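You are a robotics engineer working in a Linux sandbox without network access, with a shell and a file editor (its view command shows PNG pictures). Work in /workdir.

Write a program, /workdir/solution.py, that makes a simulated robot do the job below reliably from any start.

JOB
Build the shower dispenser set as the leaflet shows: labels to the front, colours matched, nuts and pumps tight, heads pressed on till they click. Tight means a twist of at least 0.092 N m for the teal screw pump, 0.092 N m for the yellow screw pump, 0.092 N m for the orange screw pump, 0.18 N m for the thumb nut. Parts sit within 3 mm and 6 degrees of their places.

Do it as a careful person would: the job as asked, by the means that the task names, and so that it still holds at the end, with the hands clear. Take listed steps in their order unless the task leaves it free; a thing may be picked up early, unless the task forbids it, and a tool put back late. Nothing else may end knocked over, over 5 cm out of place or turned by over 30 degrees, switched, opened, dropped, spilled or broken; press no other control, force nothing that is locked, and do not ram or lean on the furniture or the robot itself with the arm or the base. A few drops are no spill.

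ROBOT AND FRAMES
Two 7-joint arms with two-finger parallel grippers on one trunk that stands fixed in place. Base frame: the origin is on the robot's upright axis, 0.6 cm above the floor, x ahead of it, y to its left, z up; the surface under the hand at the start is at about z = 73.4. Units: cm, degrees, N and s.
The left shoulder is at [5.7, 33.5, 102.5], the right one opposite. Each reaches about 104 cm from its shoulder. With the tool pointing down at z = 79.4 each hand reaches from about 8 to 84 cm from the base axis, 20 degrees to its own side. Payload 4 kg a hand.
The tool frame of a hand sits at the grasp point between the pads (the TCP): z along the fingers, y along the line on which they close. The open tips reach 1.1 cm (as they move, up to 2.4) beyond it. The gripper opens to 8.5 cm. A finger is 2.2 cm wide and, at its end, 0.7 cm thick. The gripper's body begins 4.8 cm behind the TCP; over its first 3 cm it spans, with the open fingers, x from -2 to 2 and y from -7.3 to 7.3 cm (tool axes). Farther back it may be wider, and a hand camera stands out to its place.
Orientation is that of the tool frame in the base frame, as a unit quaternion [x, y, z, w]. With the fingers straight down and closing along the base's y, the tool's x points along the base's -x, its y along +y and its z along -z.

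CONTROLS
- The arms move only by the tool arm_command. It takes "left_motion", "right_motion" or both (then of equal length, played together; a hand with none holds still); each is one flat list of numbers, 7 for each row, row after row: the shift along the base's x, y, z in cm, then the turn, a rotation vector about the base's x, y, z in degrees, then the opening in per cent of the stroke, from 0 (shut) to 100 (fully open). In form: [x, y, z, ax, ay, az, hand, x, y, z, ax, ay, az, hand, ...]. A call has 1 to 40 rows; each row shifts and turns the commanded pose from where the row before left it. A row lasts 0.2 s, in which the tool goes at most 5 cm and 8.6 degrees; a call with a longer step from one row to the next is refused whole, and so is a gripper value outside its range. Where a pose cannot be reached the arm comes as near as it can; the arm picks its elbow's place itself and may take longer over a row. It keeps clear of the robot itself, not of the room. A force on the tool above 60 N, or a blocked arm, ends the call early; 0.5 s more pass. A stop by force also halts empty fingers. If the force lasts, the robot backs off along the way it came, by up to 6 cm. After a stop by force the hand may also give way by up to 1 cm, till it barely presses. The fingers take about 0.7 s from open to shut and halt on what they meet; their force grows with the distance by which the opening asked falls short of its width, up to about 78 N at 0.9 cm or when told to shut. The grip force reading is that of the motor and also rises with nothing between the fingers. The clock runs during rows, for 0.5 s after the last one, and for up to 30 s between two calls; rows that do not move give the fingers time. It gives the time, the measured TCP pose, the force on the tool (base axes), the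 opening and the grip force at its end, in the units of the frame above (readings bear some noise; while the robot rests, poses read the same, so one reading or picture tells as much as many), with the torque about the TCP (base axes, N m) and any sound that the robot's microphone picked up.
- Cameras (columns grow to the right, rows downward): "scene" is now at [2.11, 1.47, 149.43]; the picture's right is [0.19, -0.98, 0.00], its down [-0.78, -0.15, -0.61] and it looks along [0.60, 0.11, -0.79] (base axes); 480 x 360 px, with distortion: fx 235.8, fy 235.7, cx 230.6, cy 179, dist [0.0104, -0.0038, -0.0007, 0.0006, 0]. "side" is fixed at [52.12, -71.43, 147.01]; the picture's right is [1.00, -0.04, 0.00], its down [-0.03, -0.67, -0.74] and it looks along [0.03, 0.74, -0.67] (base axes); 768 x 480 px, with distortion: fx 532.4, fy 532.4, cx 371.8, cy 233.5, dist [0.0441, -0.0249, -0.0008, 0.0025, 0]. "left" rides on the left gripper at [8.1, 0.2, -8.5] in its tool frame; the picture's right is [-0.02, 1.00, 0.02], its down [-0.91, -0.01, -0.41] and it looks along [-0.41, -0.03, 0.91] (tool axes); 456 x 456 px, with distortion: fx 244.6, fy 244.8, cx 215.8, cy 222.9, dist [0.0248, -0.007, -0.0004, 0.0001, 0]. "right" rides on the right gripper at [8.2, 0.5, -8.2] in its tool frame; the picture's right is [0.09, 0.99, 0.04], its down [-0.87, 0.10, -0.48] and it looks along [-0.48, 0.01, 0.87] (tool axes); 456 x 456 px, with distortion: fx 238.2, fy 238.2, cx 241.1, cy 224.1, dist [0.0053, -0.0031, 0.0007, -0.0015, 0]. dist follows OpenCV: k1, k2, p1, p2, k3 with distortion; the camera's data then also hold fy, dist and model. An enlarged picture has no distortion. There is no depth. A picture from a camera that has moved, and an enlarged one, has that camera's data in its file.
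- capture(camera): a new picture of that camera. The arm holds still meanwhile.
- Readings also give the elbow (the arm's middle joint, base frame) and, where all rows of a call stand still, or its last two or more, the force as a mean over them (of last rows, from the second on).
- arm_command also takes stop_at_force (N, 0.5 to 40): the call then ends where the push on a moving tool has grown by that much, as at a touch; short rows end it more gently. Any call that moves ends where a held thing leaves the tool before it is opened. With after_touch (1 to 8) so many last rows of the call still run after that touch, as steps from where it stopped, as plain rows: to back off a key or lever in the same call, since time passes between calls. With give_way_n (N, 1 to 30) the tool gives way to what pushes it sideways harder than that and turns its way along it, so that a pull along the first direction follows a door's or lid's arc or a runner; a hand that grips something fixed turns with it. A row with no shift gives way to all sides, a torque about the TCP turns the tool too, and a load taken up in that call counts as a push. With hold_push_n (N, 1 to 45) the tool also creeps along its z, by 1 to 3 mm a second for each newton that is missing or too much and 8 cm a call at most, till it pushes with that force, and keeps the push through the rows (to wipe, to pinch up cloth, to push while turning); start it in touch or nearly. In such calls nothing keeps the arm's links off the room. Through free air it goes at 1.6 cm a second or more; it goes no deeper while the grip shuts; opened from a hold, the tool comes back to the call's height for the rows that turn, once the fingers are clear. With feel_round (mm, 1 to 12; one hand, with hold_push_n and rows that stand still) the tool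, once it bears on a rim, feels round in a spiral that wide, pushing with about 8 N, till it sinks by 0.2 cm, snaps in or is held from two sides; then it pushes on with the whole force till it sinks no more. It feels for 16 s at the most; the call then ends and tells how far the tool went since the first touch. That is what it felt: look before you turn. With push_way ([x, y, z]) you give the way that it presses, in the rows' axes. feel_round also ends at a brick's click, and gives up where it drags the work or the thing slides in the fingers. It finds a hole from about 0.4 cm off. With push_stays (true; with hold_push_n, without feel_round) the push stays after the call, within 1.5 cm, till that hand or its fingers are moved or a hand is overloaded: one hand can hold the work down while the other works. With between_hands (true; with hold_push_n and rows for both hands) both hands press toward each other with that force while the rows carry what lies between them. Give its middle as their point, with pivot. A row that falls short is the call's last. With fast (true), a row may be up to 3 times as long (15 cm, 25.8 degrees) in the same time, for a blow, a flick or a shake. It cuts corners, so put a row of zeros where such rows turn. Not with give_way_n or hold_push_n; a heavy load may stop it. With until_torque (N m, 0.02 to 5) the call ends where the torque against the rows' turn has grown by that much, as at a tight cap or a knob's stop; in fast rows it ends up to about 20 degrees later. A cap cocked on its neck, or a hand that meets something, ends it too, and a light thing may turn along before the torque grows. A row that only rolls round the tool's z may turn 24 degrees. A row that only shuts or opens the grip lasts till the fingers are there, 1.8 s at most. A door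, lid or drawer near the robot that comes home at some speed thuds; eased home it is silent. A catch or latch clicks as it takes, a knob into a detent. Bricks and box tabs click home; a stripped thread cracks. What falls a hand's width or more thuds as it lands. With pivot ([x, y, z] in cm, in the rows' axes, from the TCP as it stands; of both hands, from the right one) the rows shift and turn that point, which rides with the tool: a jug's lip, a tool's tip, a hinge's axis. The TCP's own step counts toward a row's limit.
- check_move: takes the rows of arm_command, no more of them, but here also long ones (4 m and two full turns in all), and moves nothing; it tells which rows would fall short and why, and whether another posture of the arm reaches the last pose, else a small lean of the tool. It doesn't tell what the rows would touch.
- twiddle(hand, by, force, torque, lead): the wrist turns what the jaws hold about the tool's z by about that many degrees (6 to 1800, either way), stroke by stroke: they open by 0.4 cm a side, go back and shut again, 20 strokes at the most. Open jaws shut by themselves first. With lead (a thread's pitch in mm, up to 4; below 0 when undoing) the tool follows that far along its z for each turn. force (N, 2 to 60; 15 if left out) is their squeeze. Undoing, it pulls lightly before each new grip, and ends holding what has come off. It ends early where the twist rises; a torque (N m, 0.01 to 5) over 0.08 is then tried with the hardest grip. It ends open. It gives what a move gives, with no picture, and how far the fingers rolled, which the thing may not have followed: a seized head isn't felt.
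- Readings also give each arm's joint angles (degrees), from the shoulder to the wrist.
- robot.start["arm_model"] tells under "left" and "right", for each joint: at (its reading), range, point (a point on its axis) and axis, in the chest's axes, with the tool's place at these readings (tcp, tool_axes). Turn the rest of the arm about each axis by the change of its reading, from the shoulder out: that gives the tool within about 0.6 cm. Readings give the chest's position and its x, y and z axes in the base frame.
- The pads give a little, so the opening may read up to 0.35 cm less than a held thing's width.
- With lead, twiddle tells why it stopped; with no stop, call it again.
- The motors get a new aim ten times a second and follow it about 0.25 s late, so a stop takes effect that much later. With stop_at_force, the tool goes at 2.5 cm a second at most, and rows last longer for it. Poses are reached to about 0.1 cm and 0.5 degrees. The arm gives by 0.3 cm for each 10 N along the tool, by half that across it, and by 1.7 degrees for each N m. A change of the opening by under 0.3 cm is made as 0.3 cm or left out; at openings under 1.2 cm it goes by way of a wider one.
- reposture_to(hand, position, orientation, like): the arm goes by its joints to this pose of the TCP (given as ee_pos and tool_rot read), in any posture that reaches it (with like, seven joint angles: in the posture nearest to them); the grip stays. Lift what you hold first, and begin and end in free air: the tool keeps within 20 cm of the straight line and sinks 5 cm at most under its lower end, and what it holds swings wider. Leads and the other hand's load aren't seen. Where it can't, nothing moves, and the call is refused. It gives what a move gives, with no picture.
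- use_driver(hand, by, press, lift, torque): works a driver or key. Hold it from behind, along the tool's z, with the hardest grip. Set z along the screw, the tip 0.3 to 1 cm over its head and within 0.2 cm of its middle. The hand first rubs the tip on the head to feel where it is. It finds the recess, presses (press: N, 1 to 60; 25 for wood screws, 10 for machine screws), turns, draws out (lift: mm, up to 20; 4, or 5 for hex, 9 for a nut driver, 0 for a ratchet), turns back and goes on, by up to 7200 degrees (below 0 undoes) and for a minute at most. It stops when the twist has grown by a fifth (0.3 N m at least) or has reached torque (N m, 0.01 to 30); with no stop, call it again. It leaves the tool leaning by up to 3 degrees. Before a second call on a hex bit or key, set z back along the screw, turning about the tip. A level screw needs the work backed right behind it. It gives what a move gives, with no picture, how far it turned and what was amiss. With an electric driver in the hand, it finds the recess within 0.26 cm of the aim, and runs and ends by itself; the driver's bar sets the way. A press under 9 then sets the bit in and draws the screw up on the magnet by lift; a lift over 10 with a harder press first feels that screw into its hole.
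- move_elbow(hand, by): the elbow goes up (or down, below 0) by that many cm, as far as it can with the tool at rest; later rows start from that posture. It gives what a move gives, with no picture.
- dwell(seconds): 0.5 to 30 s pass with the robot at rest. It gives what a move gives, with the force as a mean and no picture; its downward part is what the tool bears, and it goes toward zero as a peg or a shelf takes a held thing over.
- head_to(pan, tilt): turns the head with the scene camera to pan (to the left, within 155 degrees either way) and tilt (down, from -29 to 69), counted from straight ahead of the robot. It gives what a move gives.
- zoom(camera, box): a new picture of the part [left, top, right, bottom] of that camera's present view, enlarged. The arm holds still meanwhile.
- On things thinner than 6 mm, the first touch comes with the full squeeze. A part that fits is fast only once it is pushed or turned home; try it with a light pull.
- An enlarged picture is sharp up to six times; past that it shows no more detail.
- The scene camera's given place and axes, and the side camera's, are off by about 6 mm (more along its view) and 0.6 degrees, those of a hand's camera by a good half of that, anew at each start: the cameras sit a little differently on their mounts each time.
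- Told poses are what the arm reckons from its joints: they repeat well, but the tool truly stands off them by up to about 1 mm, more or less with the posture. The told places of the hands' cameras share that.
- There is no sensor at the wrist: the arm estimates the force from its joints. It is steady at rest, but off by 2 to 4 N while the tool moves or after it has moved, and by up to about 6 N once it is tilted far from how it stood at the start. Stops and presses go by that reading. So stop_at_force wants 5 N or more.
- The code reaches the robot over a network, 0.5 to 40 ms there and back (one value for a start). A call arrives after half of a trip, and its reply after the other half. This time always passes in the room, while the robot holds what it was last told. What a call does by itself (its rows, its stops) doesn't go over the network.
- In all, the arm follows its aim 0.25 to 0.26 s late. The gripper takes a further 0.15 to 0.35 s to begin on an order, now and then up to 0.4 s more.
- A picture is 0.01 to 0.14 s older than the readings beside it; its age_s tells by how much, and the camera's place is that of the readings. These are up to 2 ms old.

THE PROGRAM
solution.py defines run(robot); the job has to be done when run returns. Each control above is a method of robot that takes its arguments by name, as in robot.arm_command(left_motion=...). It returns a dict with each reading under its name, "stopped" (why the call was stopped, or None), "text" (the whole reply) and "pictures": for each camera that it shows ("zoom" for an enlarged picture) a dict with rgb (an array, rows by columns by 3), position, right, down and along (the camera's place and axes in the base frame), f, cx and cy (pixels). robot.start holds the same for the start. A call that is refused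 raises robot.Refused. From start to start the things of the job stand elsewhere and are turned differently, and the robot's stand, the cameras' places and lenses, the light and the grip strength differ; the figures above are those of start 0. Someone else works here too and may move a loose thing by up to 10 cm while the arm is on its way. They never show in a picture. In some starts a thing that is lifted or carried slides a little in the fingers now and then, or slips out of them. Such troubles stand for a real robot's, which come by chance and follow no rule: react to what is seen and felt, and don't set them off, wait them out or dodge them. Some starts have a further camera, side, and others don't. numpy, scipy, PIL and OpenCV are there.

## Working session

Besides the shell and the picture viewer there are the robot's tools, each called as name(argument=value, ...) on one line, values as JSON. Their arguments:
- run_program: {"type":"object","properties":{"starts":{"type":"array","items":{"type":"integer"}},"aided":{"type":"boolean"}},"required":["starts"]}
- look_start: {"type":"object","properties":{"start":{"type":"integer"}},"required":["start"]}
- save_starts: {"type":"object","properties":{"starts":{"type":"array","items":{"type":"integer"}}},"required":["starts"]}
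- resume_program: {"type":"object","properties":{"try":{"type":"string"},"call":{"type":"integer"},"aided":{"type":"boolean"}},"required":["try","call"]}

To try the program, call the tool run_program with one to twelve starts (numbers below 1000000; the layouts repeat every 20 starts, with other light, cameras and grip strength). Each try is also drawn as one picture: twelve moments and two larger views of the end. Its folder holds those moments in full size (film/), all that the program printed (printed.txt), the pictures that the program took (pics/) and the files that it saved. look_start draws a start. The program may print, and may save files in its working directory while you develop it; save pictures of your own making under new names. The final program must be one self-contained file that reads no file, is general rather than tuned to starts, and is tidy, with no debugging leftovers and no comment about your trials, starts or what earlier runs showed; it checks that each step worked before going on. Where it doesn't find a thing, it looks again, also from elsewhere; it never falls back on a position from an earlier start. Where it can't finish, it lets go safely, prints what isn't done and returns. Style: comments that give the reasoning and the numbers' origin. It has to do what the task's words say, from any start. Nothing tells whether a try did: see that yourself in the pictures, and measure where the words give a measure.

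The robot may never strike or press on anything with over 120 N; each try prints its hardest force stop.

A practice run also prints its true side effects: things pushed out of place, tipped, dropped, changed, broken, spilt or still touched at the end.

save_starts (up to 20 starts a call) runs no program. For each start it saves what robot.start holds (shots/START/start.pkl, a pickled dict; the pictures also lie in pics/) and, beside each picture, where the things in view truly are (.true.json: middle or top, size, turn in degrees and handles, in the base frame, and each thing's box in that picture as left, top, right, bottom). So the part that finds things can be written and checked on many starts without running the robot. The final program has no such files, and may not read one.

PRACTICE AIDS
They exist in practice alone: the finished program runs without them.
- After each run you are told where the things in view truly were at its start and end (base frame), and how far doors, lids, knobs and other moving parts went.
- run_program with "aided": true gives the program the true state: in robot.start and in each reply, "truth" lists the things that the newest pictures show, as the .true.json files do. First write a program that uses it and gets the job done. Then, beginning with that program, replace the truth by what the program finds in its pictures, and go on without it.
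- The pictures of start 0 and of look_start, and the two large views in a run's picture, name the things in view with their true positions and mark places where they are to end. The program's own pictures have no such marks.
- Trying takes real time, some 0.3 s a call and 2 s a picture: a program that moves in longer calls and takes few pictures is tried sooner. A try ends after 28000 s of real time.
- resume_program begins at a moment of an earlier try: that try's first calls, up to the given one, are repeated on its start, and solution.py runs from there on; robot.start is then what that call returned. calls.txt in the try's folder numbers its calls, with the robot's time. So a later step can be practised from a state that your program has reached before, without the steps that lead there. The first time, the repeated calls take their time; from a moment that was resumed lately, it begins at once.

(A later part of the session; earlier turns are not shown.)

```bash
spy(Job,'nip_up',lambda s,r,*a:print('   nip went %.0f twist %.2f'%r,'turned',[round(t.turned) for t in s.bench.things if t.turned]))
spy(Job,'lower',lambda s,r,arm,k,aim:print('   lower',r,step_between(aim,arm.pose),arm.reading('contact_force')))
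spy(Job,'press_on',lambda s,r,arm,aim:print('   press',r,step_between(aim,arm.pose),arm.reading('contact_force')))
spy(Job,'sits',lambda s,r,part,place,*a:a or print('check',part.name,r,pp(s.seat_pose(Pose(place)).inv()@part.body.pose)))
def state(job):
    b=job.bench; f=lambda x:None if x is None else (x.pose.p,x.pose.R,x.size)
    return dict(top=b.top,table=b.table,stand=f(b.stand),order=job.order,things={p.name:(f(p.body),p.turned) for p in b.things},doubtful=[t.name for t in job.doubtful],last=job.last_seen,
      arms=[(a.correction.p,a.correction.R,a.told_mount.p,a.told_mount.R,a.opening,f(a.load),a.source and (a.source.p,a.source.R)) for a in job.arms],calls=_CALLS[0],
      now={k:v for k,v in job.link.now.items() if k!='pictures'})
def save(job,tag):
    pickle.dump(state(job),open(f'state_{tag}.pkl','wb'))
    print('== saved',tag,'call',_CALLS[0],'t',job.link.now['t'])
def restore(robot,path,d=None):
    import os
    d=d or pickle.load(open(path,'rb')); now=dict(robot.start)
    robot.start.update(pickle.load(open(os.path.dirname(path)+'/start.pkl','rb'))); job=Job(robot); job.link.now.update(d['now']); job.link.now.update({k:v for k,v in now.items() if k!='pictures'})
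    g=lambda sh,x:None if x is None else Body(sh,Pose(x[0],x[1]),x[2])
    b=job.bench; b.table=d['table']; b.top=d['top']; job.order=d['order']; job.last_seen=d['last']; shape=STAND.shape
    for name,place in job.steps():
        if name not in d['things']: shape=shape.holding(job.things[name].kind.shape,np.array(place)); b.things.remove(job.things[name])
    b.stand=g(shape,d['stand']); job.doubtful={job.things[n] for n in d['doubtful']}
    for p in b.things: p.body=g(p.kind.shape,d['things'][p.name][0]); p.turned=d['things'][p.name][1]
    left=[job.things[n] for n,_ in job.steps() if n in d['things']]
    for a,x in zip(job.arms,d['arms']):
        a.correction=Pose(x[0],x[1]); a.told_mount=Pose(x[2],x[3]); a.opening=x[4]; a.load=None if x[5] is None else g(left[0].kind.shape,x[5]); a.source=x[6] and Pose(*x[6])
    _CALLS[0]=d['calls']
    return job
def quiet():
    sys.stdout=open('log.txt','w',buffering=1)
def say(*a):
    print(*a); print(*a,file=sys.__stderr__)
_inst=Job.install; _SB=[]
def _install(self,part,place):
    try: _inst(self,part,place)
    except Setback as e:
        _SB.append(f'{part.name}: {e}'); print('SETBACK',''.join(traceback.format_tb(e.__traceback__)[-3:]).replace('\n',' ')[:600])
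        if isinstance(e,Slip): self.last_seen=e.place
        save(self,'sb%d'%len(_SB)); raise
    save(self,part.name.replace(' ','_'))
Job.install=_install
def finish(job,only=None):
    t0=time.time(); pickle.dump({k:v for k,v in job.link.robot.start.items()},open('start.pkl','wb'))
    try:
        if job.order is None: job.get_ready(); save(job,'ready')
        for name,place in job.steps():
            if job.things[name] in job.bench.things:
                job.persist(job.things[name],place)
                if name==only: break
        for a in job.arms: job.park(a)
        say('DONE',_SB,'%.0fs'%(time.time()-t0))
    except Exception as e:
        print(traceback.format_exc()); say('FAILED',repr(e),_SB)
E
sed -i '/^def seed/,$d' dev/aid.py
cat > dev/x1.py <<'E'
def run(robot):
    quiet(); finish(Job(robot))
E
python - <<'E'
import sys; sys.path.insert(0,'/workdir')
from ed import *
sub('src/g_look.py',"if pose.p[0] > 0 and norm","if norm")
E
./mk x1; cat > t13.py <<'E'
from env import *
exec(open('dev/aid.py').read())
# offline: plan every step for every layout, from the true places
class Fake:
    class Refused(Exception): pass
def fake_job(s):
    r=Fake(); r.start=pickle.load(open(f'shots/{s}/start.pkl','rb')); job=Job(r)
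    import json
    T=[]
    for f in glob.glob(f'shots/{s}/pics/*.true.json'):
        x=json.load(open(f)); T+=x if isinstance(x,list) else [v for v in x.values() if isinstance(v,list) and v and isinstance(v[0],dict)][0]
    T=list({(t['name'],tuple(t['centre'])):t for t in T}.values())
    st=[t for t in T if 'stand' in t['name']][0]; size=st['size'][0]/25.14; b=job.bench
    b.stand=Body(STAND.shape,tpose(st),size); b.table=st['foot_top_z'][0]; nuts=['first thumb nut','second thumb nut']
    for t in T:
        n=nuts.pop(0) if t['name']=='thumb nut' else NAMES.get(t['name'])
        if n: job.things[n].body=Body(job.things[n].kind.shape,tpose(t),size)
    P=np.array([job.things[c+' pump'].body.pose.p for c in COLOURS if job.things[c+' pump'].body])
    if len(P)==3: job.things['rack'].body=Body(RACK.shape,upright([*P.mean(0)[:2],b.table],bearing(P[1]-P[0])),size)
    b.top=cv2.convexHull(np.vstack([x.corners for x in b.bodies()])[:,:2].astype(np.float32)); job.order=COLOURS
    return job
if __name__=='__main__':
  for s in range(20):
    job=fake_job(s); b=job.bench; out=[]; t0=time.time()
    for name,place in job.steps():
        part=job.things[name]; kind=part.kind
        if part.body is None: out.append('-'); part.body=Body(kind.shape,Pose(),b.stand.size)
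        else:
            goals=[job.seat_pose(upright(place,y)) for y in range(0,360,360 if kind is FLASK else kind.period or 30)]
            try:
                g=b.plan_move(part,goals,kind.entry,kind.drop)
                out.append('%s%.1f/%.0f%s'%(g.arm.side[0],g.cost,180-g.tool.tilt,'' if g.goal in goals else 'R')+('*' if abs(g.width/b.stand.size-kind.holds[0][2])>.1 else ''))
            except Setback as e: out.append('NO')
        part.body=part.body.at(job.seat_pose(Pose(place)))
        if kind.lead:
            g,st=b.plan_screwing(part,None)
            if st<260 or g.tool.tilt<179: out[-1]+='(%d,%.0f)'%(st,180-g.tool.tilt)
        b.stand=Body(b.stand.shape.holding(kind.shape,np.array(place)),b.stand.pose,b.stand.size); b.things.remove(part)
    print(s,' '.join(out).replace('/0',''),'%.0fs'%(time.time()-t0))
E
python t13.py
```

```text
0 l0.0 r2.3/8 l0.0 l0.0 l0.4 l0.4 l0.0 l1.8/8(160,4) r2.8/15 r2.8/15 l3.6/23 l0.2 l1.6 l2.7/15 1s
1 l0.0 l0.8 l1.0 l0.0 l0.0 l0.0 l0.0 l0.0 r0.3 r0.3 r0.4 r1.8 l0.2 l0.2 1s
2 l0.0 l0.5 l0.3 l0.1 l0.0 l0.0 l0.0 l0.0 r0.2 r0.2 r0.2 r0.4 l1.3 r0.9 1s
3 l0.0 l0.5 l1.0 l0.0 l1.8/8 l0.0 r0.0 r0.0 r0.2 r0.2 r0.2 r0.2 r0.2 r0.9 1s
4 l0.0 l0.5 l0.5 l1.5* l0.3 l0.0 l1.8/8(140,8) l0.0 r3.0/15 r2.3/8 r1.1 l3.6/23 l1.1 l2.3/8 1s
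5 l0.0 l0.5 l0.0 l4.3/30 l0.0 l0.0 r0.0 r0.0 r0.4 r0.2 r0.4 r0.9 l0.6 r0.9 1s
6 l0.0 l0.5 l0.0 l0.2 l0.0 l0.0 l0.0 l0.0 r0.7 r0.2 r0.2 r0.3 r0.8 r0.5 1s
7 l0.0 l0.5 l0.3 l0.0 l0.2 l0.0 l4.8/37 l3.4/23 r5.0/37 r4.6/30 r4.2/30 r4.9/30 l0.2 l0.6 1s
8 l0.0 r0.5 l0.2 l0.0 l0.0 l0.0 l0.0 l0.0 r0.2 r0.5 l0.6 l0.2 l0.2 l0.2 1s
9 l0.0 l0.5 r0.3 l0.3 l0.5 l0.0 r0.2 r0.0 r0.4 r0.3 r0.3 r2.1/8 r0.2 r0.2 1s
10 l0.0 l0.5 l3.0/8 l0.0 l0.0 l0.0 l0.0 l0.0 r0.2 r0.2 r0.2 l0.5 r0.8 r0.4 1s
11 l0.0 l2.0 l0.0 l0.0 l0.0 l0.0 l0.0 r0.0 l2.1/8 r0.6 r0.2 l0.9 l3.2* l0.2 1s
12 l0.0 l0.5 l0.0 l0.0 r0.0 l0.0 l0.0 r0.1 r3.0/15 r2.4/8 r1.9/8 l0.2 r2.1/8 l0.4 1s
13 l0.0 l0.5 l0.0 l0.0 l0.0 l0.0 l0.0 l0.0 r0.6 r0.3 r0.3 l0.2 r0.2 l0.2 1s
14 l0.0 l0.5 l0.0 l0.0 l0.0 l0.0 l0.0 l0.0 r0.3 r0.3 r0.3 l0.2 l0.9 l2.0 1s
15 r0.0 l0.5 l0.2 l0.3 l2.8/15 l0.0 l0.0 l0.0 l2.0/8 l2.7/15 r2.3/8 l0.2 l0.2 l0.6 1s
16 l0.0 l0.5 l0.0 l0.0 l0.0 l0.0 r0.0 r0.4 r0.2 r0.2 r0.5 l0.2 l0.2 r0.6 1s
17 l0.0 l0.5 l1.4 l0.0 l0.0 l0.0 l2.5/15(120,17) l0.0 r2.5/8 r2.0/8 r0.5 l2.0/8 r0.2 r0.2 1s
18 l0.0 l0.5 l0.0 l0.0 l0.0 l0.0 l0.0 l0.0 l3.1/15 r4.3/30 l3.8/22 l0.2 l2.1/8 l0.2 1s
19 l0.0 l2.3/8 l0.0 l0.0 l0.0 l0.0 l0.0 l0.0 r0.3 r2.1/8 l2.7/15 r0.2 r0.7 l0.2 1s
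```

```bash
cd /workdir && wc -l src/*.py dev/*.py && cat src/a_core.py src/b_arm.py
```

```text
   125 src/a_core.py
   264 src/b_arm.py
   309 src/c_edges.py
   216 src/d_shapes.py
   101 src/e_find.py
   267 src/f_plan.py
   292 src/g_look.py
   307 src/h_job.py
     9 dev/aid.py
    50 dev/ba.py
    27 dev/base0.py
    19 dev/cap1.py
    49 dev/cap2.py
     8 dev/common.py
    90 dev/dims.py
   104 dev/log.py
     2 dev/x1.py
    15 dev/x2.py
  2254 total
import copy
import dataclasses
import functools
import itertools

import cv2
import numpy as np
from scipy import ndimage
from scipy.spatial.transform import Rotation

UP = np.array([0.0, 0.0, 1.0])
FINGERS_DOWN = np.diag([-1.0, 1.0, -1.0])


class Setback(Exception):
    """A step did not work out; it may be tried again."""


class Slip(Setback):
    """What the hand carried has fallen, from this place."""

    def __init__(self, message, place):
        super().__init__(message)
        self.place = place


# ---------------------------------------------------------------- geometry

def wrap(angle, period=360.0):
    return (angle + period / 2) % period - period / 2


def norm(v):
    return np.linalg.norm(v, axis=-1)


def unit(v):
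    return v / np.maximum(norm(v), 1e-9)[..., None]


def bearing(v):
    return np.degrees(np.arctan2(v[..., 1], v[..., 0]))


def heading(angle):
    return np.array([np.cos(np.radians(angle)), np.sin(np.radians(angle)), 0.0])


def turn(vector):
    """Matrix of a rotation vector in degrees."""
    return cv2.Rodrigues(np.radians(np.asarray(vector, float)))[0]


def turn_of(matrix):
    return Rotation.from_matrix(matrix).as_rotvec(degrees=True)


def lean_of(axis):
    """The level rotation vector that takes the upright into this direction."""
    about = np.cross(UP, axis)
    return unit(about) * np.degrees(np.arctan2(norm(about), axis[2]))


class Pose:
    """A place and a rotation, or an array of such. a @ b chains two of them; a(points) maps points."""

    def __init__(self, p=(0, 0, 0), R=None):
        self.p = np.array(p, float)
        self.R = np.eye(3) if R is None else np.array(R, float)

    def __matmul__(self, other):
        return Pose((self.R @ other.p[..., None])[..., 0] + self.p, self.R @ other.R)

    def __getitem__(self, index):
        return Pose(self.p[index], self.R[index])

    def __call__(self, points):
        return np.asarray(points, float) @ self.R.T + self.p

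    def inv(self):
        return Pose(-self.R.T @ self.p, self.R.T)

    def moved(self, shift):
        return Pose(self.p + shift, self.R)

    def raised(self, by):
        return self.moved(np.multiply.outer(by, UP))

    def at_height(self, z):
        return self.raised(z - self.p[2])

    def turned(self, vector, about=None):
        about = self.p if about is None else about
        return Pose(about + turn(vector) @ (self.p - about), turn(vector) @ self.R)

    @property
    def yaw(self):
        return bearing(self.R[:, 0])

    @property
    def tilt(self):
        return np.degrees(np.arccos(np.clip(self.R[..., 2, 2], -1, 1)))


def stacked(poses):
    return Pose([pose.p for pose in poses], [pose.R for pose in poses])


def step_between(a, b):
    """The shift and the turn that lead from one pose to another."""
    return np.r_[b.p - a.p, turn_of(b.R @ a.R.T)]


def upright(p, yaw=0.0):
    return Pose(p, turn(yaw * UP))


def tool_pose(p, yaw, lean=(0, 0, 0)):
    """Fingers down, the camera trailing behind the heading `yaw`, then leant over."""
    return Pose(p, turn(lean) @ turn(yaw * UP) @ FINGERS_DOWN)


def yaw_and_lean(pose):
    lean = lean_of(-pose.R[:, 2])
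    return bearing(-(turn(-lean) @ pose.R)[:, 0]), lean


# ---------------------------------------------------------------- arms

STROKE = 8.5
ROW_CM, ROW_DEG, ROLL_DEG = 4.8, 8.3, 22.0      # just under the limits of a row


def tip_reach(width):
    """How far the finger tips stand beyond the TCP at this opening.

    Each finger rides on a 5.75 cm link; this gives the stated 1.1 cm open and 2.4 cm shut.
    """
    return np.sqrt(5.75 ** 2 - (width / 2 - 0.57) ** 2) - 3.3


class Link:
    """Passes calls to the robot and keeps its newest readings."""

    def __init__(self, robot):
        self.robot = robot
        self.now = dict(robot.start)

    def call(self, name, **arguments):
        try:
            reply = getattr(self.robot, name)(**arguments)
        except self.robot.Refused as refusal:
            raise Setback(f"{name} was refused: {refusal}") from None
        self.now.update(reply)
        return reply


class Arm:
    """One arm with its gripper and camera."""

    def __init__(self, link, side):
        self.link, self.side = link, side
        self.sign = 1 if side == "left" else -1
        model = link.now["arm_model"][side]
        joints = np.array(model["point"])
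        self.shoulder = joints[1] + link.now["chest position"]
        self.upper, self.lower = norm(joints[3] - joints[1]), norm(joints[5] - joints[3])
        self.hand_length = norm(np.array(model["tcp"]) - joints[5])
        self.opening = STROKE
        self.lens = link.now["pictures"][side]
        self.told_mount = self.pose.inv() @ told_pose(self.lens)
        self.correction = Pose()
        self.rest = tool_pose([20, 68 * self.sign, 104], 120 * self.sign)      # out of the head camera's view
        self.load = None        # the body in the fingers, in the tool frame
        self.source = None      # the pose from which it was taken

    def reading(self, name):
        return np.array(self.link.now[f"{self.side}_{name}"], float)

    @property
    def pose(self):
        return Pose(self.reading("ee_pos"), Rotation.from_quat(self.reading("tool_rot")).as_matrix())

    @property
    def width(self):
        return float(self.reading("grip_width"))

    @property
    def mount(self):
        return self.told_mount @ self.correction

    def wrist(self, pose):
        """The wrist joint as seen from the shoulder."""
        return pose.p - self.hand_length * pose.R[..., 2] - self.shoulder

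    def slack(self, pose):
        """Centimetres by which the pose lies inside the arm's reach."""
        wrist = self.wrist(pose)
        # A nearly straight elbow tracks badly, and so does a wrist close over the shoulder.
        return np.min([self.upper + self.lower - 1.0 - norm(wrist), norm(wrist[..., :2]) - 16.0, norm(wrist) - 26.0], 0)

    def drawn_in(self, pose):
        """The nearest pose at this height that is in reach."""
        inward = -heading(bearing(self.wrist(pose))) * np.sign(norm(self.wrist(pose)[:2]) - 40)
        return next((pose.moved(by * inward) for by in range(40) if self.slack(pose.moved(by * inward)) > 0), pose)

    def forearm(self, pose):
        """The forearm's direction, with the elbow on top."""
        wrist = self.wrist(pose)
        along, span = unit(wrist), norm(wrist)[..., None]
        cosine = np.clip((span ** 2 + self.lower ** 2 - self.upper ** 2) / (2 * span * self.lower), -1, 1)
        return cosine * along - np.sqrt(1 - cosine ** 2) * unit(UP - along[..., 2:] * along)

    def roll(self, pose):
        """Where the last joint would stand in its range (0 to 360).

        Its two stops meet where the camera points back along the forearm.
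        """
        return bearing(-(self.forearm(pose)[..., None] * pose.R).sum(-2)) % 360

    @property
    def roll_now(self):
        return 180 - self.sign * self.reading("joint angles")[6]

    def can_reach(self, pose, margin=25.0):
        forearm, fingers = self.forearm(pose), pose.R[..., 2]
        ahead = (forearm * fingers).sum(-1)
        drooping = (np.cross(unit(np.cross(UP, self.wrist(pose))), forearm) * fingers).sum(-1)
        # The wrist bends by 112 degrees at most, and flips over where it is nearly straight or bent upward.
        return ((self.slack(pose) >= 0) & (-0.37 < ahead) & (ahead < 0.975) & (drooping > -0.2 * np.sqrt(abs(1 - ahead ** 2)))
                & (abs(self.roll(pose) - 180) < 180 - margin))

    def legs(self, poses, step=ROW_CM):
        """Straight legs through the poses, cut into rows; each turns the way that the wrist's stops allow."""
        here, roll = self.pose, self.roll_now
        for there in poses:
            (yaw, lean), (end_yaw, end_lean) = yaw_and_lean(here), yaw_and_lean(there)

            def leg(spin):
                count = int(max(norm(there.p - here.p) / step, (abs(spin) + norm(end_lean - lean)) / ROW_DEG)) + 1
                return [tool_pose(here.p + t * (there.p - here.p), yaw + t * spin, lean + t * (end_lean - lean))
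                        for t in np.linspace(0, 1, count + 1)]

            short = leg(wrap(end_yaw - yaw))
            rolled = wrap(np.diff(self.roll(stacked(short)))).sum()
            extra = 360 * round((self.roll(there) - roll - rolled) / 360) if abs(rolled) > 12 else 0
            yield leg(wrap(end_yaw - yaw) + extra) if extra else short
            here, roll = there, roll + rolled + extra

    def rows_through(self, poses, step=ROW_CM):
        rows = []
        for leg in self.legs(poses, step):
            # The arm follows a quarter second late: a still row keeps it from cutting the corner.
            rows += [np.zeros(6)] + [step_between(a, b) for a, b in zip(leg, leg[1:])]
        return rows[1:]

    def send(self, rows, **options):
        """Play rows of shift and turn; returns the last reply."""
        percent = float(np.clip(100 * self.opening / STROKE, 0, 100))
        for first in range(0, len(rows), 40):
            flat = [float(x) for row in rows[first:first + 40] for x in (*row, percent)]
            reply = self.link.call("arm_command", **{f"{self.side}_motion": flat}, **options)
            if self.load is not None and (self.width < 0.08 or "left the tool" in (reply["stopped"] or "")):
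                self.load = None
                raise Slip("it slipped out of the fingers", self.pose.p)
            if reply["stopped"]:
                break
        return reply

    def move(self, *poses, step=ROW_CM):
        """Go through the poses in free air."""
        for way in (poses, poses[-1:]):
            reply = self.send(self.rows_through(way, step))
            if reply["stopped"]:
                raise Setback(f"the {self.side} arm was stopped: {reply['stopped']}")
            miss = step_between(self.pose, poses[-1])
            if norm(miss[:3]) < 0.5 and norm(miss[3:]) < 2:
                return
            if norm(miss[:3]) > 4:
                break
        raise Setback(f"the {self.side} arm fell short of its aim")

    def feel_to(self, pose, step=0.3, force=7.0):
        """Go slowly to the pose, but stop at a touch. Returns whether the way was free."""
        step = max(step, norm(pose.p - self.pose.p) / 39)
        return not self.send(self.rows_through([pose], step), stop_at_force=force)["stopped"]

    def settle(self, pose, within=0.04, tries=4):
        """Nudge the tool onto the pose: the joints stick, and a move ends about 0.1 cm off."""
        for _ in range(tries):
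            miss = step_between(self.pose, pose)
            if norm(miss[:2]) < within and abs(miss[2]) < 2 * within and norm(miss[3:]) < 10 * within:
                return
            self.send([miss * 0.8])

    def swivel(self, axis, angle, rise=0.0, pace=ROLL_DEG, **options):
        """Turn about the upright line through a point, rising meanwhile. Returns the angle turned."""
        start = self.pose
        yaw, lean = yaw_and_lean(start)
        count = int(abs(angle) / (pace if norm(lean) < 1 else ROW_DEG)) + 1
        path = [start.turned(t * angle * UP, axis).raised(t * rise) for t in np.linspace(0, 1, count + 1)]
        self.send([step_between(a, b) for a, b in zip(path, path[1:])], **options)
        return angle / 2 + wrap(yaw_and_lean(self.pose)[0] - yaw - angle / 2)

    def grip(self, width):
        self.opening = float(np.clip(width, 0, STROKE))
        return self.send([np.zeros(6)])

    def photo(self, points=None):
        """A picture of the hand camera, enlarged so that these points fill it."""
        size = np.array(self.lens["rgb"].shape[1::-1]) - 1.0
        low, high = np.zeros(2), size
        if points is not None:
            seen = (self.pose @ self.mount).inv()(points)
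            pixels = seen[:, :2] / np.maximum(seen[:, 2:], 1.0) * self.lens["f"] + [self.lens["cx"], self.lens["cy"]]
            low, high = np.clip(pixels.min(0), 0, size), np.clip(pixels.max(0), 0, size)
        half = size / 2 * np.clip(((high - low) / size).max(), 1 / 6, 0.98)     # sharp up to six times
        picture = enlarge(self.link, self.side, np.clip((low + high) / 2, half, size - half), half)
        told = told_pose(picture)
        return View(picture, told @ self.correction, told @ self.told_mount.inv(), self.width)


# ---------------------------------------------------------------- pictures

def told_pose(picture):
    axes = np.array([picture["right"], picture["down"], picture["along"]]).T
    return Pose(picture["position"], Rotation.from_matrix(axes).as_matrix())


def enlarge(link, camera, middle, half):
    """Enlarged pictures have no distortion, so even a whole view is taken as one."""
    box = [float(x) for x in (*(middle - half), *(middle + half))]
    return link.call("zoom", camera=camera, box=box)["pictures"]["zoom"]


class View:
    """A picture with its camera and, for a hand camera, the tool's pose and opening."""

    def __init__(self, picture, pose, tool=None, width=None):
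        self.rgb, self.f = picture["rgb"], picture["f"]
        self.centre = np.array([picture["cx"], picture["cy"]])
        self.pose, self.tool, self.width = pose, tool, width
        self.screens = []       # bodies that may hide what is looked for
        self.edges = Edges(self.rgb)
        self.paints = None

    def behind(self, screens):
        view = copy.copy(self)
        view.screens = screens
        return view

    def from_tool(self):
        """The same picture with the tool frame as its world."""
        view = self.behind([body.at(self.tool.inv() @ body.pose) for body in self.screens])
        view.pose, view.tool = self.tool.inv() @ self.pose, Pose()
        return view

    def project(self, points):
        seen = (points - self.pose.p) @ self.pose.R
        return seen[..., :2] / np.maximum(seen[..., 2:], 0.5) * self.f + self.centre

    def on_level(self, pixels, z):
        """Where the rays through these pixels meet the height z."""
        flat = (np.asarray(pixels, float) - self.centre) / self.f
        rays = np.concatenate([flat, np.ones_like(flat[..., :1])], -1) @ self.pose.R.T
        return self.pose.p + rays * ((z - self.pose.p[2]) / np.minimum(rays[..., 2:], -0.05))

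    def shows(self, points, swell=0.05):
        """Which points lie in the picture and behind no screen."""
        pixels = self.project(points)
        shown = ((pixels > 3) & (pixels < np.array(self.rgb.shape[1::-1]) - 4)).all(-1)
        for screen in self.screens:
            shown[shown] = ~screen.hides(points[shown], self.pose.p, swell)
        return shown


def mosaic(views):
    """Join enlarged pictures taken from one place into one."""
    f = min(view.f for view in views)
    corners = np.vstack([(np.array([[0, 0], view.rgb.shape[1::-1]]) - view.centre) * f / view.f for view in views])
    centre, size = -corners.min(0), tuple(np.ptp(corners, axis=0).astype(int))
    total = 0
    for view in views:
        rows, columns = (np.minimum(np.arange(n), np.arange(n)[::-1]) + 1e-4 for n in view.rgb.shape[:2])
        weighted = np.dstack([view.rgb, np.ones(view.rgb.shape[:2])]) * np.outer(rows, columns)[..., None]
        warp = np.column_stack([np.eye(2) * f / view.f, centre - view.centre * f / view.f])
        total = total + cv2.warpAffine(weighted, warp, size, borderMode=cv2.BORDER_REPLICATE)
    rgb = np.round(total[..., :3] / total[..., 3:]).astype(np.uint8)
    return View({"rgb": rgb, "f": f, "cx": centre[0], "cy": centre[1]}, views[0].pose)
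```

```bash
cd /workdir && cat src/g_look.py
```

```text
# ---------------------------------------------------------------- looking about

COLOURS = ("teal", "yellow", "orange")
AREA = ((20, 105), (-55, 80))       # in x and y: all of the table ahead that an arm can come near


def sliding(kind, pose, shift, degrees):
    """The doubt about a thing at rest: it can only have slid and turned, though the bar may lie askew on its rest."""
    askew = kind is BAR
    return [shift, shift, 0.3 * askew, 3 * askew, 3 * askew, degrees * bool(kind.period or upset(pose)), 0]


def plainest(kind, pose):
    """Of the poses in which the thing looks the same, the one that is nearest to one of its lies."""
    if kind in (NUT, BAR) and pose.tilt > 90:
        pose = pose @ Pose(R=turn((180, 0, 0)))
    spins = [pose @ upright((0, 0, 0), spin) for spin in range(0, 360 if upset(pose) == 1 else 1, kind.period or 1)]
    return max(spins, key=lambda spun: spun.R[2, 1])


def best_of(rated_bodies):
    return max(rated_bodies, key=lambda pair: pair[1], default=(None, 0.0))


class Lookout:
    """Moves the cameras about and keeps the bench up to date."""

    def __init__(self, robot):
        self.link = Link(robot)
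        self.arms = [Arm(self.link, side) for side in ("left", "right")]

        def coloured(name, kind):
            return [Thing(f"{colour} {name}", kind, colour) for colour in COLOURS]

        # Big things come first: what they explain in a picture can't be mistaken for a small thing.
        things = [Thing("leaflet", LEAFLET, "white"), Thing("carton", CARTON, "purple"), *coloured("flask", FLASK),
                  Thing("rack", RACK, "wood"), *coloured("pump", PUMP), Thing("bamboo grid", GRID, "wood"),
                  Thing("drip dish", DISH, "white"), Thing("lock bar", BAR, "grey"), *coloured("head", HEAD),
                  Thing("first thumb nut", NUT, "brass"), Thing("second thumb nut", NUT, "brass")]
        self.things = {thing.name: thing for thing in things}
        self.bench = Bench(self.arms, things)
        self.doubtful = set()       # things that need a close look before they are touched
        self.order = None           # the colours from left to right

    def park(self, arm):
        if norm(arm.pose.p - arm.rest.p) > 2:
            arm.move(*self.bench.route(arm, arm.rest))

    def travel(self, arm, pose):
        for other in self.arms:
            if other is not arm:
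                self.park(other)
        arm.move(*self.bench.route(arm, pose))

    def calibrate(self, arm):
        """Find where the hand's camera really sits, from how it sees the finger pads."""
        width = arm.width
        views = [arm.photo(arm.pose(lattice((-1.7, 1.7), side * (width / 2 + np.array([-0.7, 1.3])),
                                            tip_reach(width) + np.array([-4.3, 0.5])))).from_tool() for side in (-1, 1)]
        pads, share = align(Body(pads_shape(width), Pose()), views, [0.8] * 6 + [0])
        if share > 0.65:
            arm.correction = arm.correction @ views[0].pose.inv() @ pads.pose.inv() @ views[0].pose
        return share > 0.65

    def get_ready(self):
        for arm in self.arms:
            arm.grip(STROKE)
            # The pads are dark: they stand out best over the table, but something dark may lie behind them.
            for pose in (arm.pose, arm.rest, tool_pose((45, 40 * arm.sign, 104), 90 * arm.sign)):
                if norm(pose.p - arm.pose.p) > 1:
                    self.travel(arm, pose)
                if self.calibrate(arm):
                    break
            else:
                raise Setback(f"the {arm.side} camera does not see its fingers")
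        self.survey()

    def view_of(self, arm, body, points=None):
        """A picture of the hand's camera, with all that may hide the body in it."""
        view = arm.photo(points)
        view.screens = [*self.bench.bodies(body), Body(hand_shape(view.width), view.tool)]
        if arm.load is not None and body is not arm.load:
            view.screens.append(arm.load.at(view.tool @ arm.load.pose))
        return view

    def tell_colours(self, views):
        x, y, width, depth = cv2.boundingRect(self.bench.top)
        spots = lattice(range(x, x + width), range(y, y + depth), [self.bench.table])
        spots = spots[[cv2.pointPolygonTest(self.bench.top, spot[:2].tolist(), True) > -3 for spot in spots]]
        if sum(view.shows(spots).sum() for view in views) < 20:
            spots = views[0].on_level(lattice(*[range(8, min(views[0].rgb.shape[:2]), 16)] * 2, [0])[:, :2], self.bench.table)
        table_rgb = median_colour(views, spots)
        for view in views:
            view.paints = Paints(view.rgb, table_rgb)

    def viewpoints(self, point, offsets):
        """Pairs of an arm and a clear tool pose from which its camera sees the point, so many cm off to the side."""
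        for offset, arm, yaw in itertools.product(offsets, self.arms, range(0, 360, 20)):
            pose = tool_pose(point + (arm.mount.p[0] - offset) * heading(yaw), yaw).at_height(self.bench.table + HEADROOM + 2.6)
            if arm.can_reach(pose) and self.bench.clearance([pose], STROKE)[0] > 3:
                yield arm, pose

    def go_round(self, point, offsets, side):
        """Take a hand's camera to three viewpoints far apart, one of them near `side`; yields the arm at each."""
        options = list(self.viewpoints(point, offsets)) or list(self.viewpoints(point, (22, 28)))
        if not options:
            raise Setback("neither arm can come near enough to look")
        arm = max(self.arms, key=lambda arm: sum(other is arm for other, _ in options))
        poses = [pose for other, pose in options if other is arm]
        eyes = np.array([pose(arm.mount.p) for pose in poses])
        chosen = [np.argmin(norm(eyes - side))]
        for _ in range(2):
            chosen.append(np.argmax(np.min([norm(eyes - eyes[k]) for k in chosen], 0)))
        for k in sorted(chosen, key=lambda k: abs(arm.roll(poses[k]) - arm.roll_now)):
            self.travel(arm, poses[k])
            if arm.opening < STROKE:
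                arm.grip(STROKE)
            yield arm

    def overview(self):
        """The whole table from the head, put together from six enlarged pictures."""
        for arm in self.arms:
            self.park(arm)
        self.link.call("head_to", pan=10, tilt=52)
        size = np.array(self.link.robot.start["pictures"]["scene"]["rgb"].shape[1::-1]) - 1.0
        pictures = [enlarge(self.link, "scene", size * (x, y), 0.17 * size) for y in (0.335, 0.665) for x in (0.171, 0.5, 0.829)]
        view = mosaic([View(picture, told_pose(picture)) for picture in pictures])
        view.paints = Paints(view.rgb, median_colour([view], lattice(range(45, 80, 2), range(-25, 50, 2), [self.bench.table])))
        return view

    def lying(self, kind):
        """A body for each way in which such a thing can lie; first, the way in which it is laid out."""
        size = 1.0 if kind is CARTON else self.bench.stand.size
        lies = [((0, 0, 0), kind.perch), *((lie, 0) for lie in ((0, 0, 0),) * (kind is BAR) + kind.lies)]
        return [Body(kind.shape, Pose(R=turn(lie)), size).put_on(self.bench.table + size * height) for lie, height in lies]

    def locate(self, body, span, paint, views, doubt, area=AREA, tries=5):
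        guesses = likeliest(level_guesses(body, span, paint, views[0], area), tries)
        return best_of(rated(body.at(pose), views, doubt, paint) for pose in guesses)

    def locate_lying(self, thing, bodies, views, area=AREA, tries=5):
        return best_of(self.locate(body, 360 if upset(body.pose) == 1 else thing.kind.period, thing.paint, views,
                                   sliding(thing.kind, body.pose, 1.3, 12), area, tries) for body in bodies)

    def measure_stand(self):
        """Fit the stand from close by. That also gives the table's height and the size of the whole set."""
        stand, views = self.bench.stand, []
        for arm in self.go_round(stand.pose.p, (18, 10, 2), stand([0, -20, 30])):
            for side in (-1, 1):
                half = np.vstack([lattice((0, 14 * side), (-7, 7), [0]), [[13 * side, ROW_Y, STUD_TOP + 1]]])
                views.append(self.view_of(arm, stand, stand(half)))
        unknown = np.array([1, 1, self.order is None, 0, 0, 1, self.order is None])
        stand, share = align(stand, views, unknown * [1.8, 1.8, 1.3, 0, 0, 4, 0.06])
        stand, share = align(stand, views, unknown * [0.2, 0.2, 0.2, 0, 0, 1, 0.01])
        if share < 0.35:
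            raise Setback("the stand is not where the head's camera saw it")
        self.bench.stand, self.bench.table = stand, stand.pose.p[2]
        return views

    def survey(self):
        """Find the stand and every loose thing, or see that they are still where they were."""
        bench, leaflet, view = self.bench, self.things["leaflet"], self.overview()
        first = self.order is None
        if first:
            # The leaflet's board faces the robot and rises at 59 degrees. Nothing else stands as high as the hands travel.
            board = Body(LEAFLET.shape, upright(bench.table * UP, -150) @ Pose(R=turn((59, 0, 0))), 1.07)
            leaflet.body, _ = self.locate(board, 120, leaflet.paint, [view], [3, 3, 0, 0, 0, 8, 0.09])
            bench.stand = Body(STAND.shape, Pose(bench.table * UP), 1.02)
        stand, score = self.locate(bench.stand, 360, "black", [view], [1.5, 1.5, 0, 0, 0, 8, 0.08])
        if score < 0.25 or leaflet.body is None:
            raise Setback("the stand or the leaflet is not in sight")
        bench.stand = stand if first else bench.stand.at(stand.pose)
        close_views = self.measure_stand()
        # The stand is now known well enough to correct the place of the head's camera by it.
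        seen, _ = align(bench.stand, [view], [2.5, 2.5, 1.5, 0, 0, 2, 0])
        view.pose = bench.stand.pose @ seen.pose.inv() @ view.pose
        leaflet.body, _ = align(leaflet.body.put_on(bench.table), [view], [3, 3, 0, 0, 0, 3, 0.04])

        loose = [thing for thing in bench.things if thing is not leaflet]
        for thing in loose:
            if thing.body is not None:
                body, score = rated(thing.body, [view.behind(bench.bodies(thing.body))],
                                    sliding(thing.kind, thing.body.pose, 0.7, 4), thing.paint)
                thing.body = body if score > 0.4 else None
        for thing in loose:
            if thing.body is None:
                views, (usual, *others) = [view.behind(bench.bodies())], self.lying(thing.kind)
                body, score = self.locate_lying(thing, [usual], views)
                if not first or score < 0.5 or thing.kind is CARTON:
                    self.doubtful.add(thing)
                    body, score = best_of([(body, score + 0.05), self.locate_lying(thing, others, views)])
                thing.body = body if score > 0.3 else None
        if first:
            feet = [body.corners[:, :2] for body in bench.bodies(self.things["carton"].body) if body is not leaflet.body]
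            bench.top = cv2.convexHull(np.vstack(feet).astype(np.float32))
            self.read_order(view.behind(bench.bodies(leaflet.body)), close_views)

    def read_order(self, overview, stand_views):
        """The colours' order, from the leaflet's view from above, its fourth step, and the strips on the pockets."""
        self.tell_colours(stand_views)
        printed = [[(6.15 + 3.35 * k, 5.8, 0), (13.2 + 1.47 * k, 21.9 - 0.3 * k, 0)] for k in range(3)]
        strips = [self.bench.stand(lattice(x + np.linspace(-2, 2, 9), [ROW_Y - 2.65], [2.9])) for x in (-PITCH, 0, PITCH)]

        def evidence(k, colour):
            return (painted(overview, colour, self.things["leaflet"].body(printed[k])).sum()
                    + max(painted(view.behind([self.bench.stand]), colour, strips[k]).mean() for view in stand_views))

        self.order = max(itertools.permutations(COLOURS), key=lambda order: sum(map(evidence, range(3), order)))

    def inspect(self, part, region):
        """Look at a region from three sides. Returns the part's body as it lies there, or None."""
        kind, place = part.kind, np.r_[region.mean(0)[:2], self.bench.table]
        views = [self.view_of(arm, part.body, region) for arm in self.go_round(place, (13, 6), np.zeros(3))]
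        self.tell_colours(views)
        bodies = self.lying(kind)
        area = list(zip(region.min(0)[:2], region.max(0)[:2]))
        body, score = best_of(self.locate_lying(part, bodies, views[k:] + views[:k], area, 2) for k in (0, 1))
        middle = painted_spot(part.paint, views, place)
        if middle is not None:
            guesses = likeliest(tumbled_guesses(bodies[0], [body.pose.R for body in bodies], part.paint, views, middle), 6)
            tumbled = [rated(bodies[0].at(pose), views, [1, 1, 1, 15, 15, 15, 0], part.paint) for pose in guesses]
            # A free fit always finds a few more edges than one that has to lie flat on the table.
            body, score = best_of([(body, score), *((body, score - 0.06) for body, score in tumbled)])
        return body.at(plainest(kind, body.pose)) if score > 0.3 else None

    def find(self, part, last_seen):
        """Make sure how the part lies: look where it is believed to be, where it was last, and then all over the table."""
        x, y, width, depth = cv2.boundingRect(self.bench.top)
        spots = lattice(range(x + 6, x + width + 6, 22), range(y, y + depth + 11, 22), [self.bench.table])
        last_seen = np.r_[last_seen[:2], self.bench.table]
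        for spot in (None, last_seen, *spots[np.argsort(norm(spots - last_seen))]):
            if spot is not None and any(self.viewpoints(spot, [22])):
                part.body = self.inspect(part, spot + lattice((-13, 13), (-13, 13), [0]))
            if part.body is not None:
                part.body = self.inspect(part, part.body.around(3))
            if part.body is not None:
                self.doubtful.discard(part)
                return
        raise Setback("it is nowhere to be seen")

    def faces_shown(self, flask, eye, shows):
        """For the front of a flask and the faces on from it: points on a label's upper half, and how well they show."""
        for k in range(4):
            face = flask.at(flask.pose @ upright((0, 0, 0), 90 * k))
            points = face(lattice(np.linspace(-1.1, 1.1, 5), [-2.21], np.linspace(5.6, 7.2, 5)))
            facing = face.pose.R[:, 1] @ unit(points.mean(0) - eye)
            points = points[shows(points)] if facing > 0.22 else []     # the gloss hides the colour at flatter angles
            yield points, facing * (len(points) >= 10)

    def label_votes(self, part, view):
        """For each face of a flask: above 0 if the view shows the white label on it, below 0 if the flask's colour."""
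        self.tell_colours([view])
        return np.array([facing and facing * (1 - 2 * painted(view, part.paint, points).mean())
                         for points, facing in self.faces_shown(part.body, view.pose.p, view.shows)])

    def read_label(self, part):
        """Look round a flask till its label's face is known, and make that its front. Returns whether that worked."""
        votes, others = np.zeros(4), self.bench.bodies(part.body)
        options = list(self.viewpoints(part.body.pose.p, (12, 19, 26)))

        def gain(option):
            arm, pose = option
            eye = pose(arm.mount.p)
            faces = self.faces_shown(part.body, eye, lambda points: ~np.any([body.hides(points, eye, 0.4) for body in others], 0))
            return np.minimum([facing for _, facing in faces], 0.4) @ (votes > -0.15) * (1 - norm(pose.p - arm.pose.p) / 600)

        for _ in range(4):
            if not options or gain(best := max(options, key=gain)) == 0:
                break
            options.remove(best)
            arm, pose = best
            self.travel(arm, pose)
            arm.grip(STROKE)
            votes += self.label_votes(part, self.look(arm, part, 1.5, 10))
            if votes.max() > 0.15 or (np.sort(votes)[2] < -0.15 and votes.max() >= 0):
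                part.body = part.body.at(part.body.pose @ upright((0, 0, 0), 90 * votes.argmax()))
                return True
        return False

    def look(self, arm, part, shift, degrees):
        """See that the part is about where it was, and where exactly."""
        region = part.body.around(shift)
        if part.kind is PUMP and not upset(part.body.pose):
            region[:, 2] = np.maximum(region[:, 2], part.body.pose.p[2])      # its tube is out of sight
        view = self.view_of(arm, part.body, region)
        body, share = align(part.body, [view], sliding(part.kind, part.body.pose, shift, degrees))
        part.body = body if share > 0.38 else None
        if part.body is None:
            raise Setback("it is no longer where it was")
        return view
```

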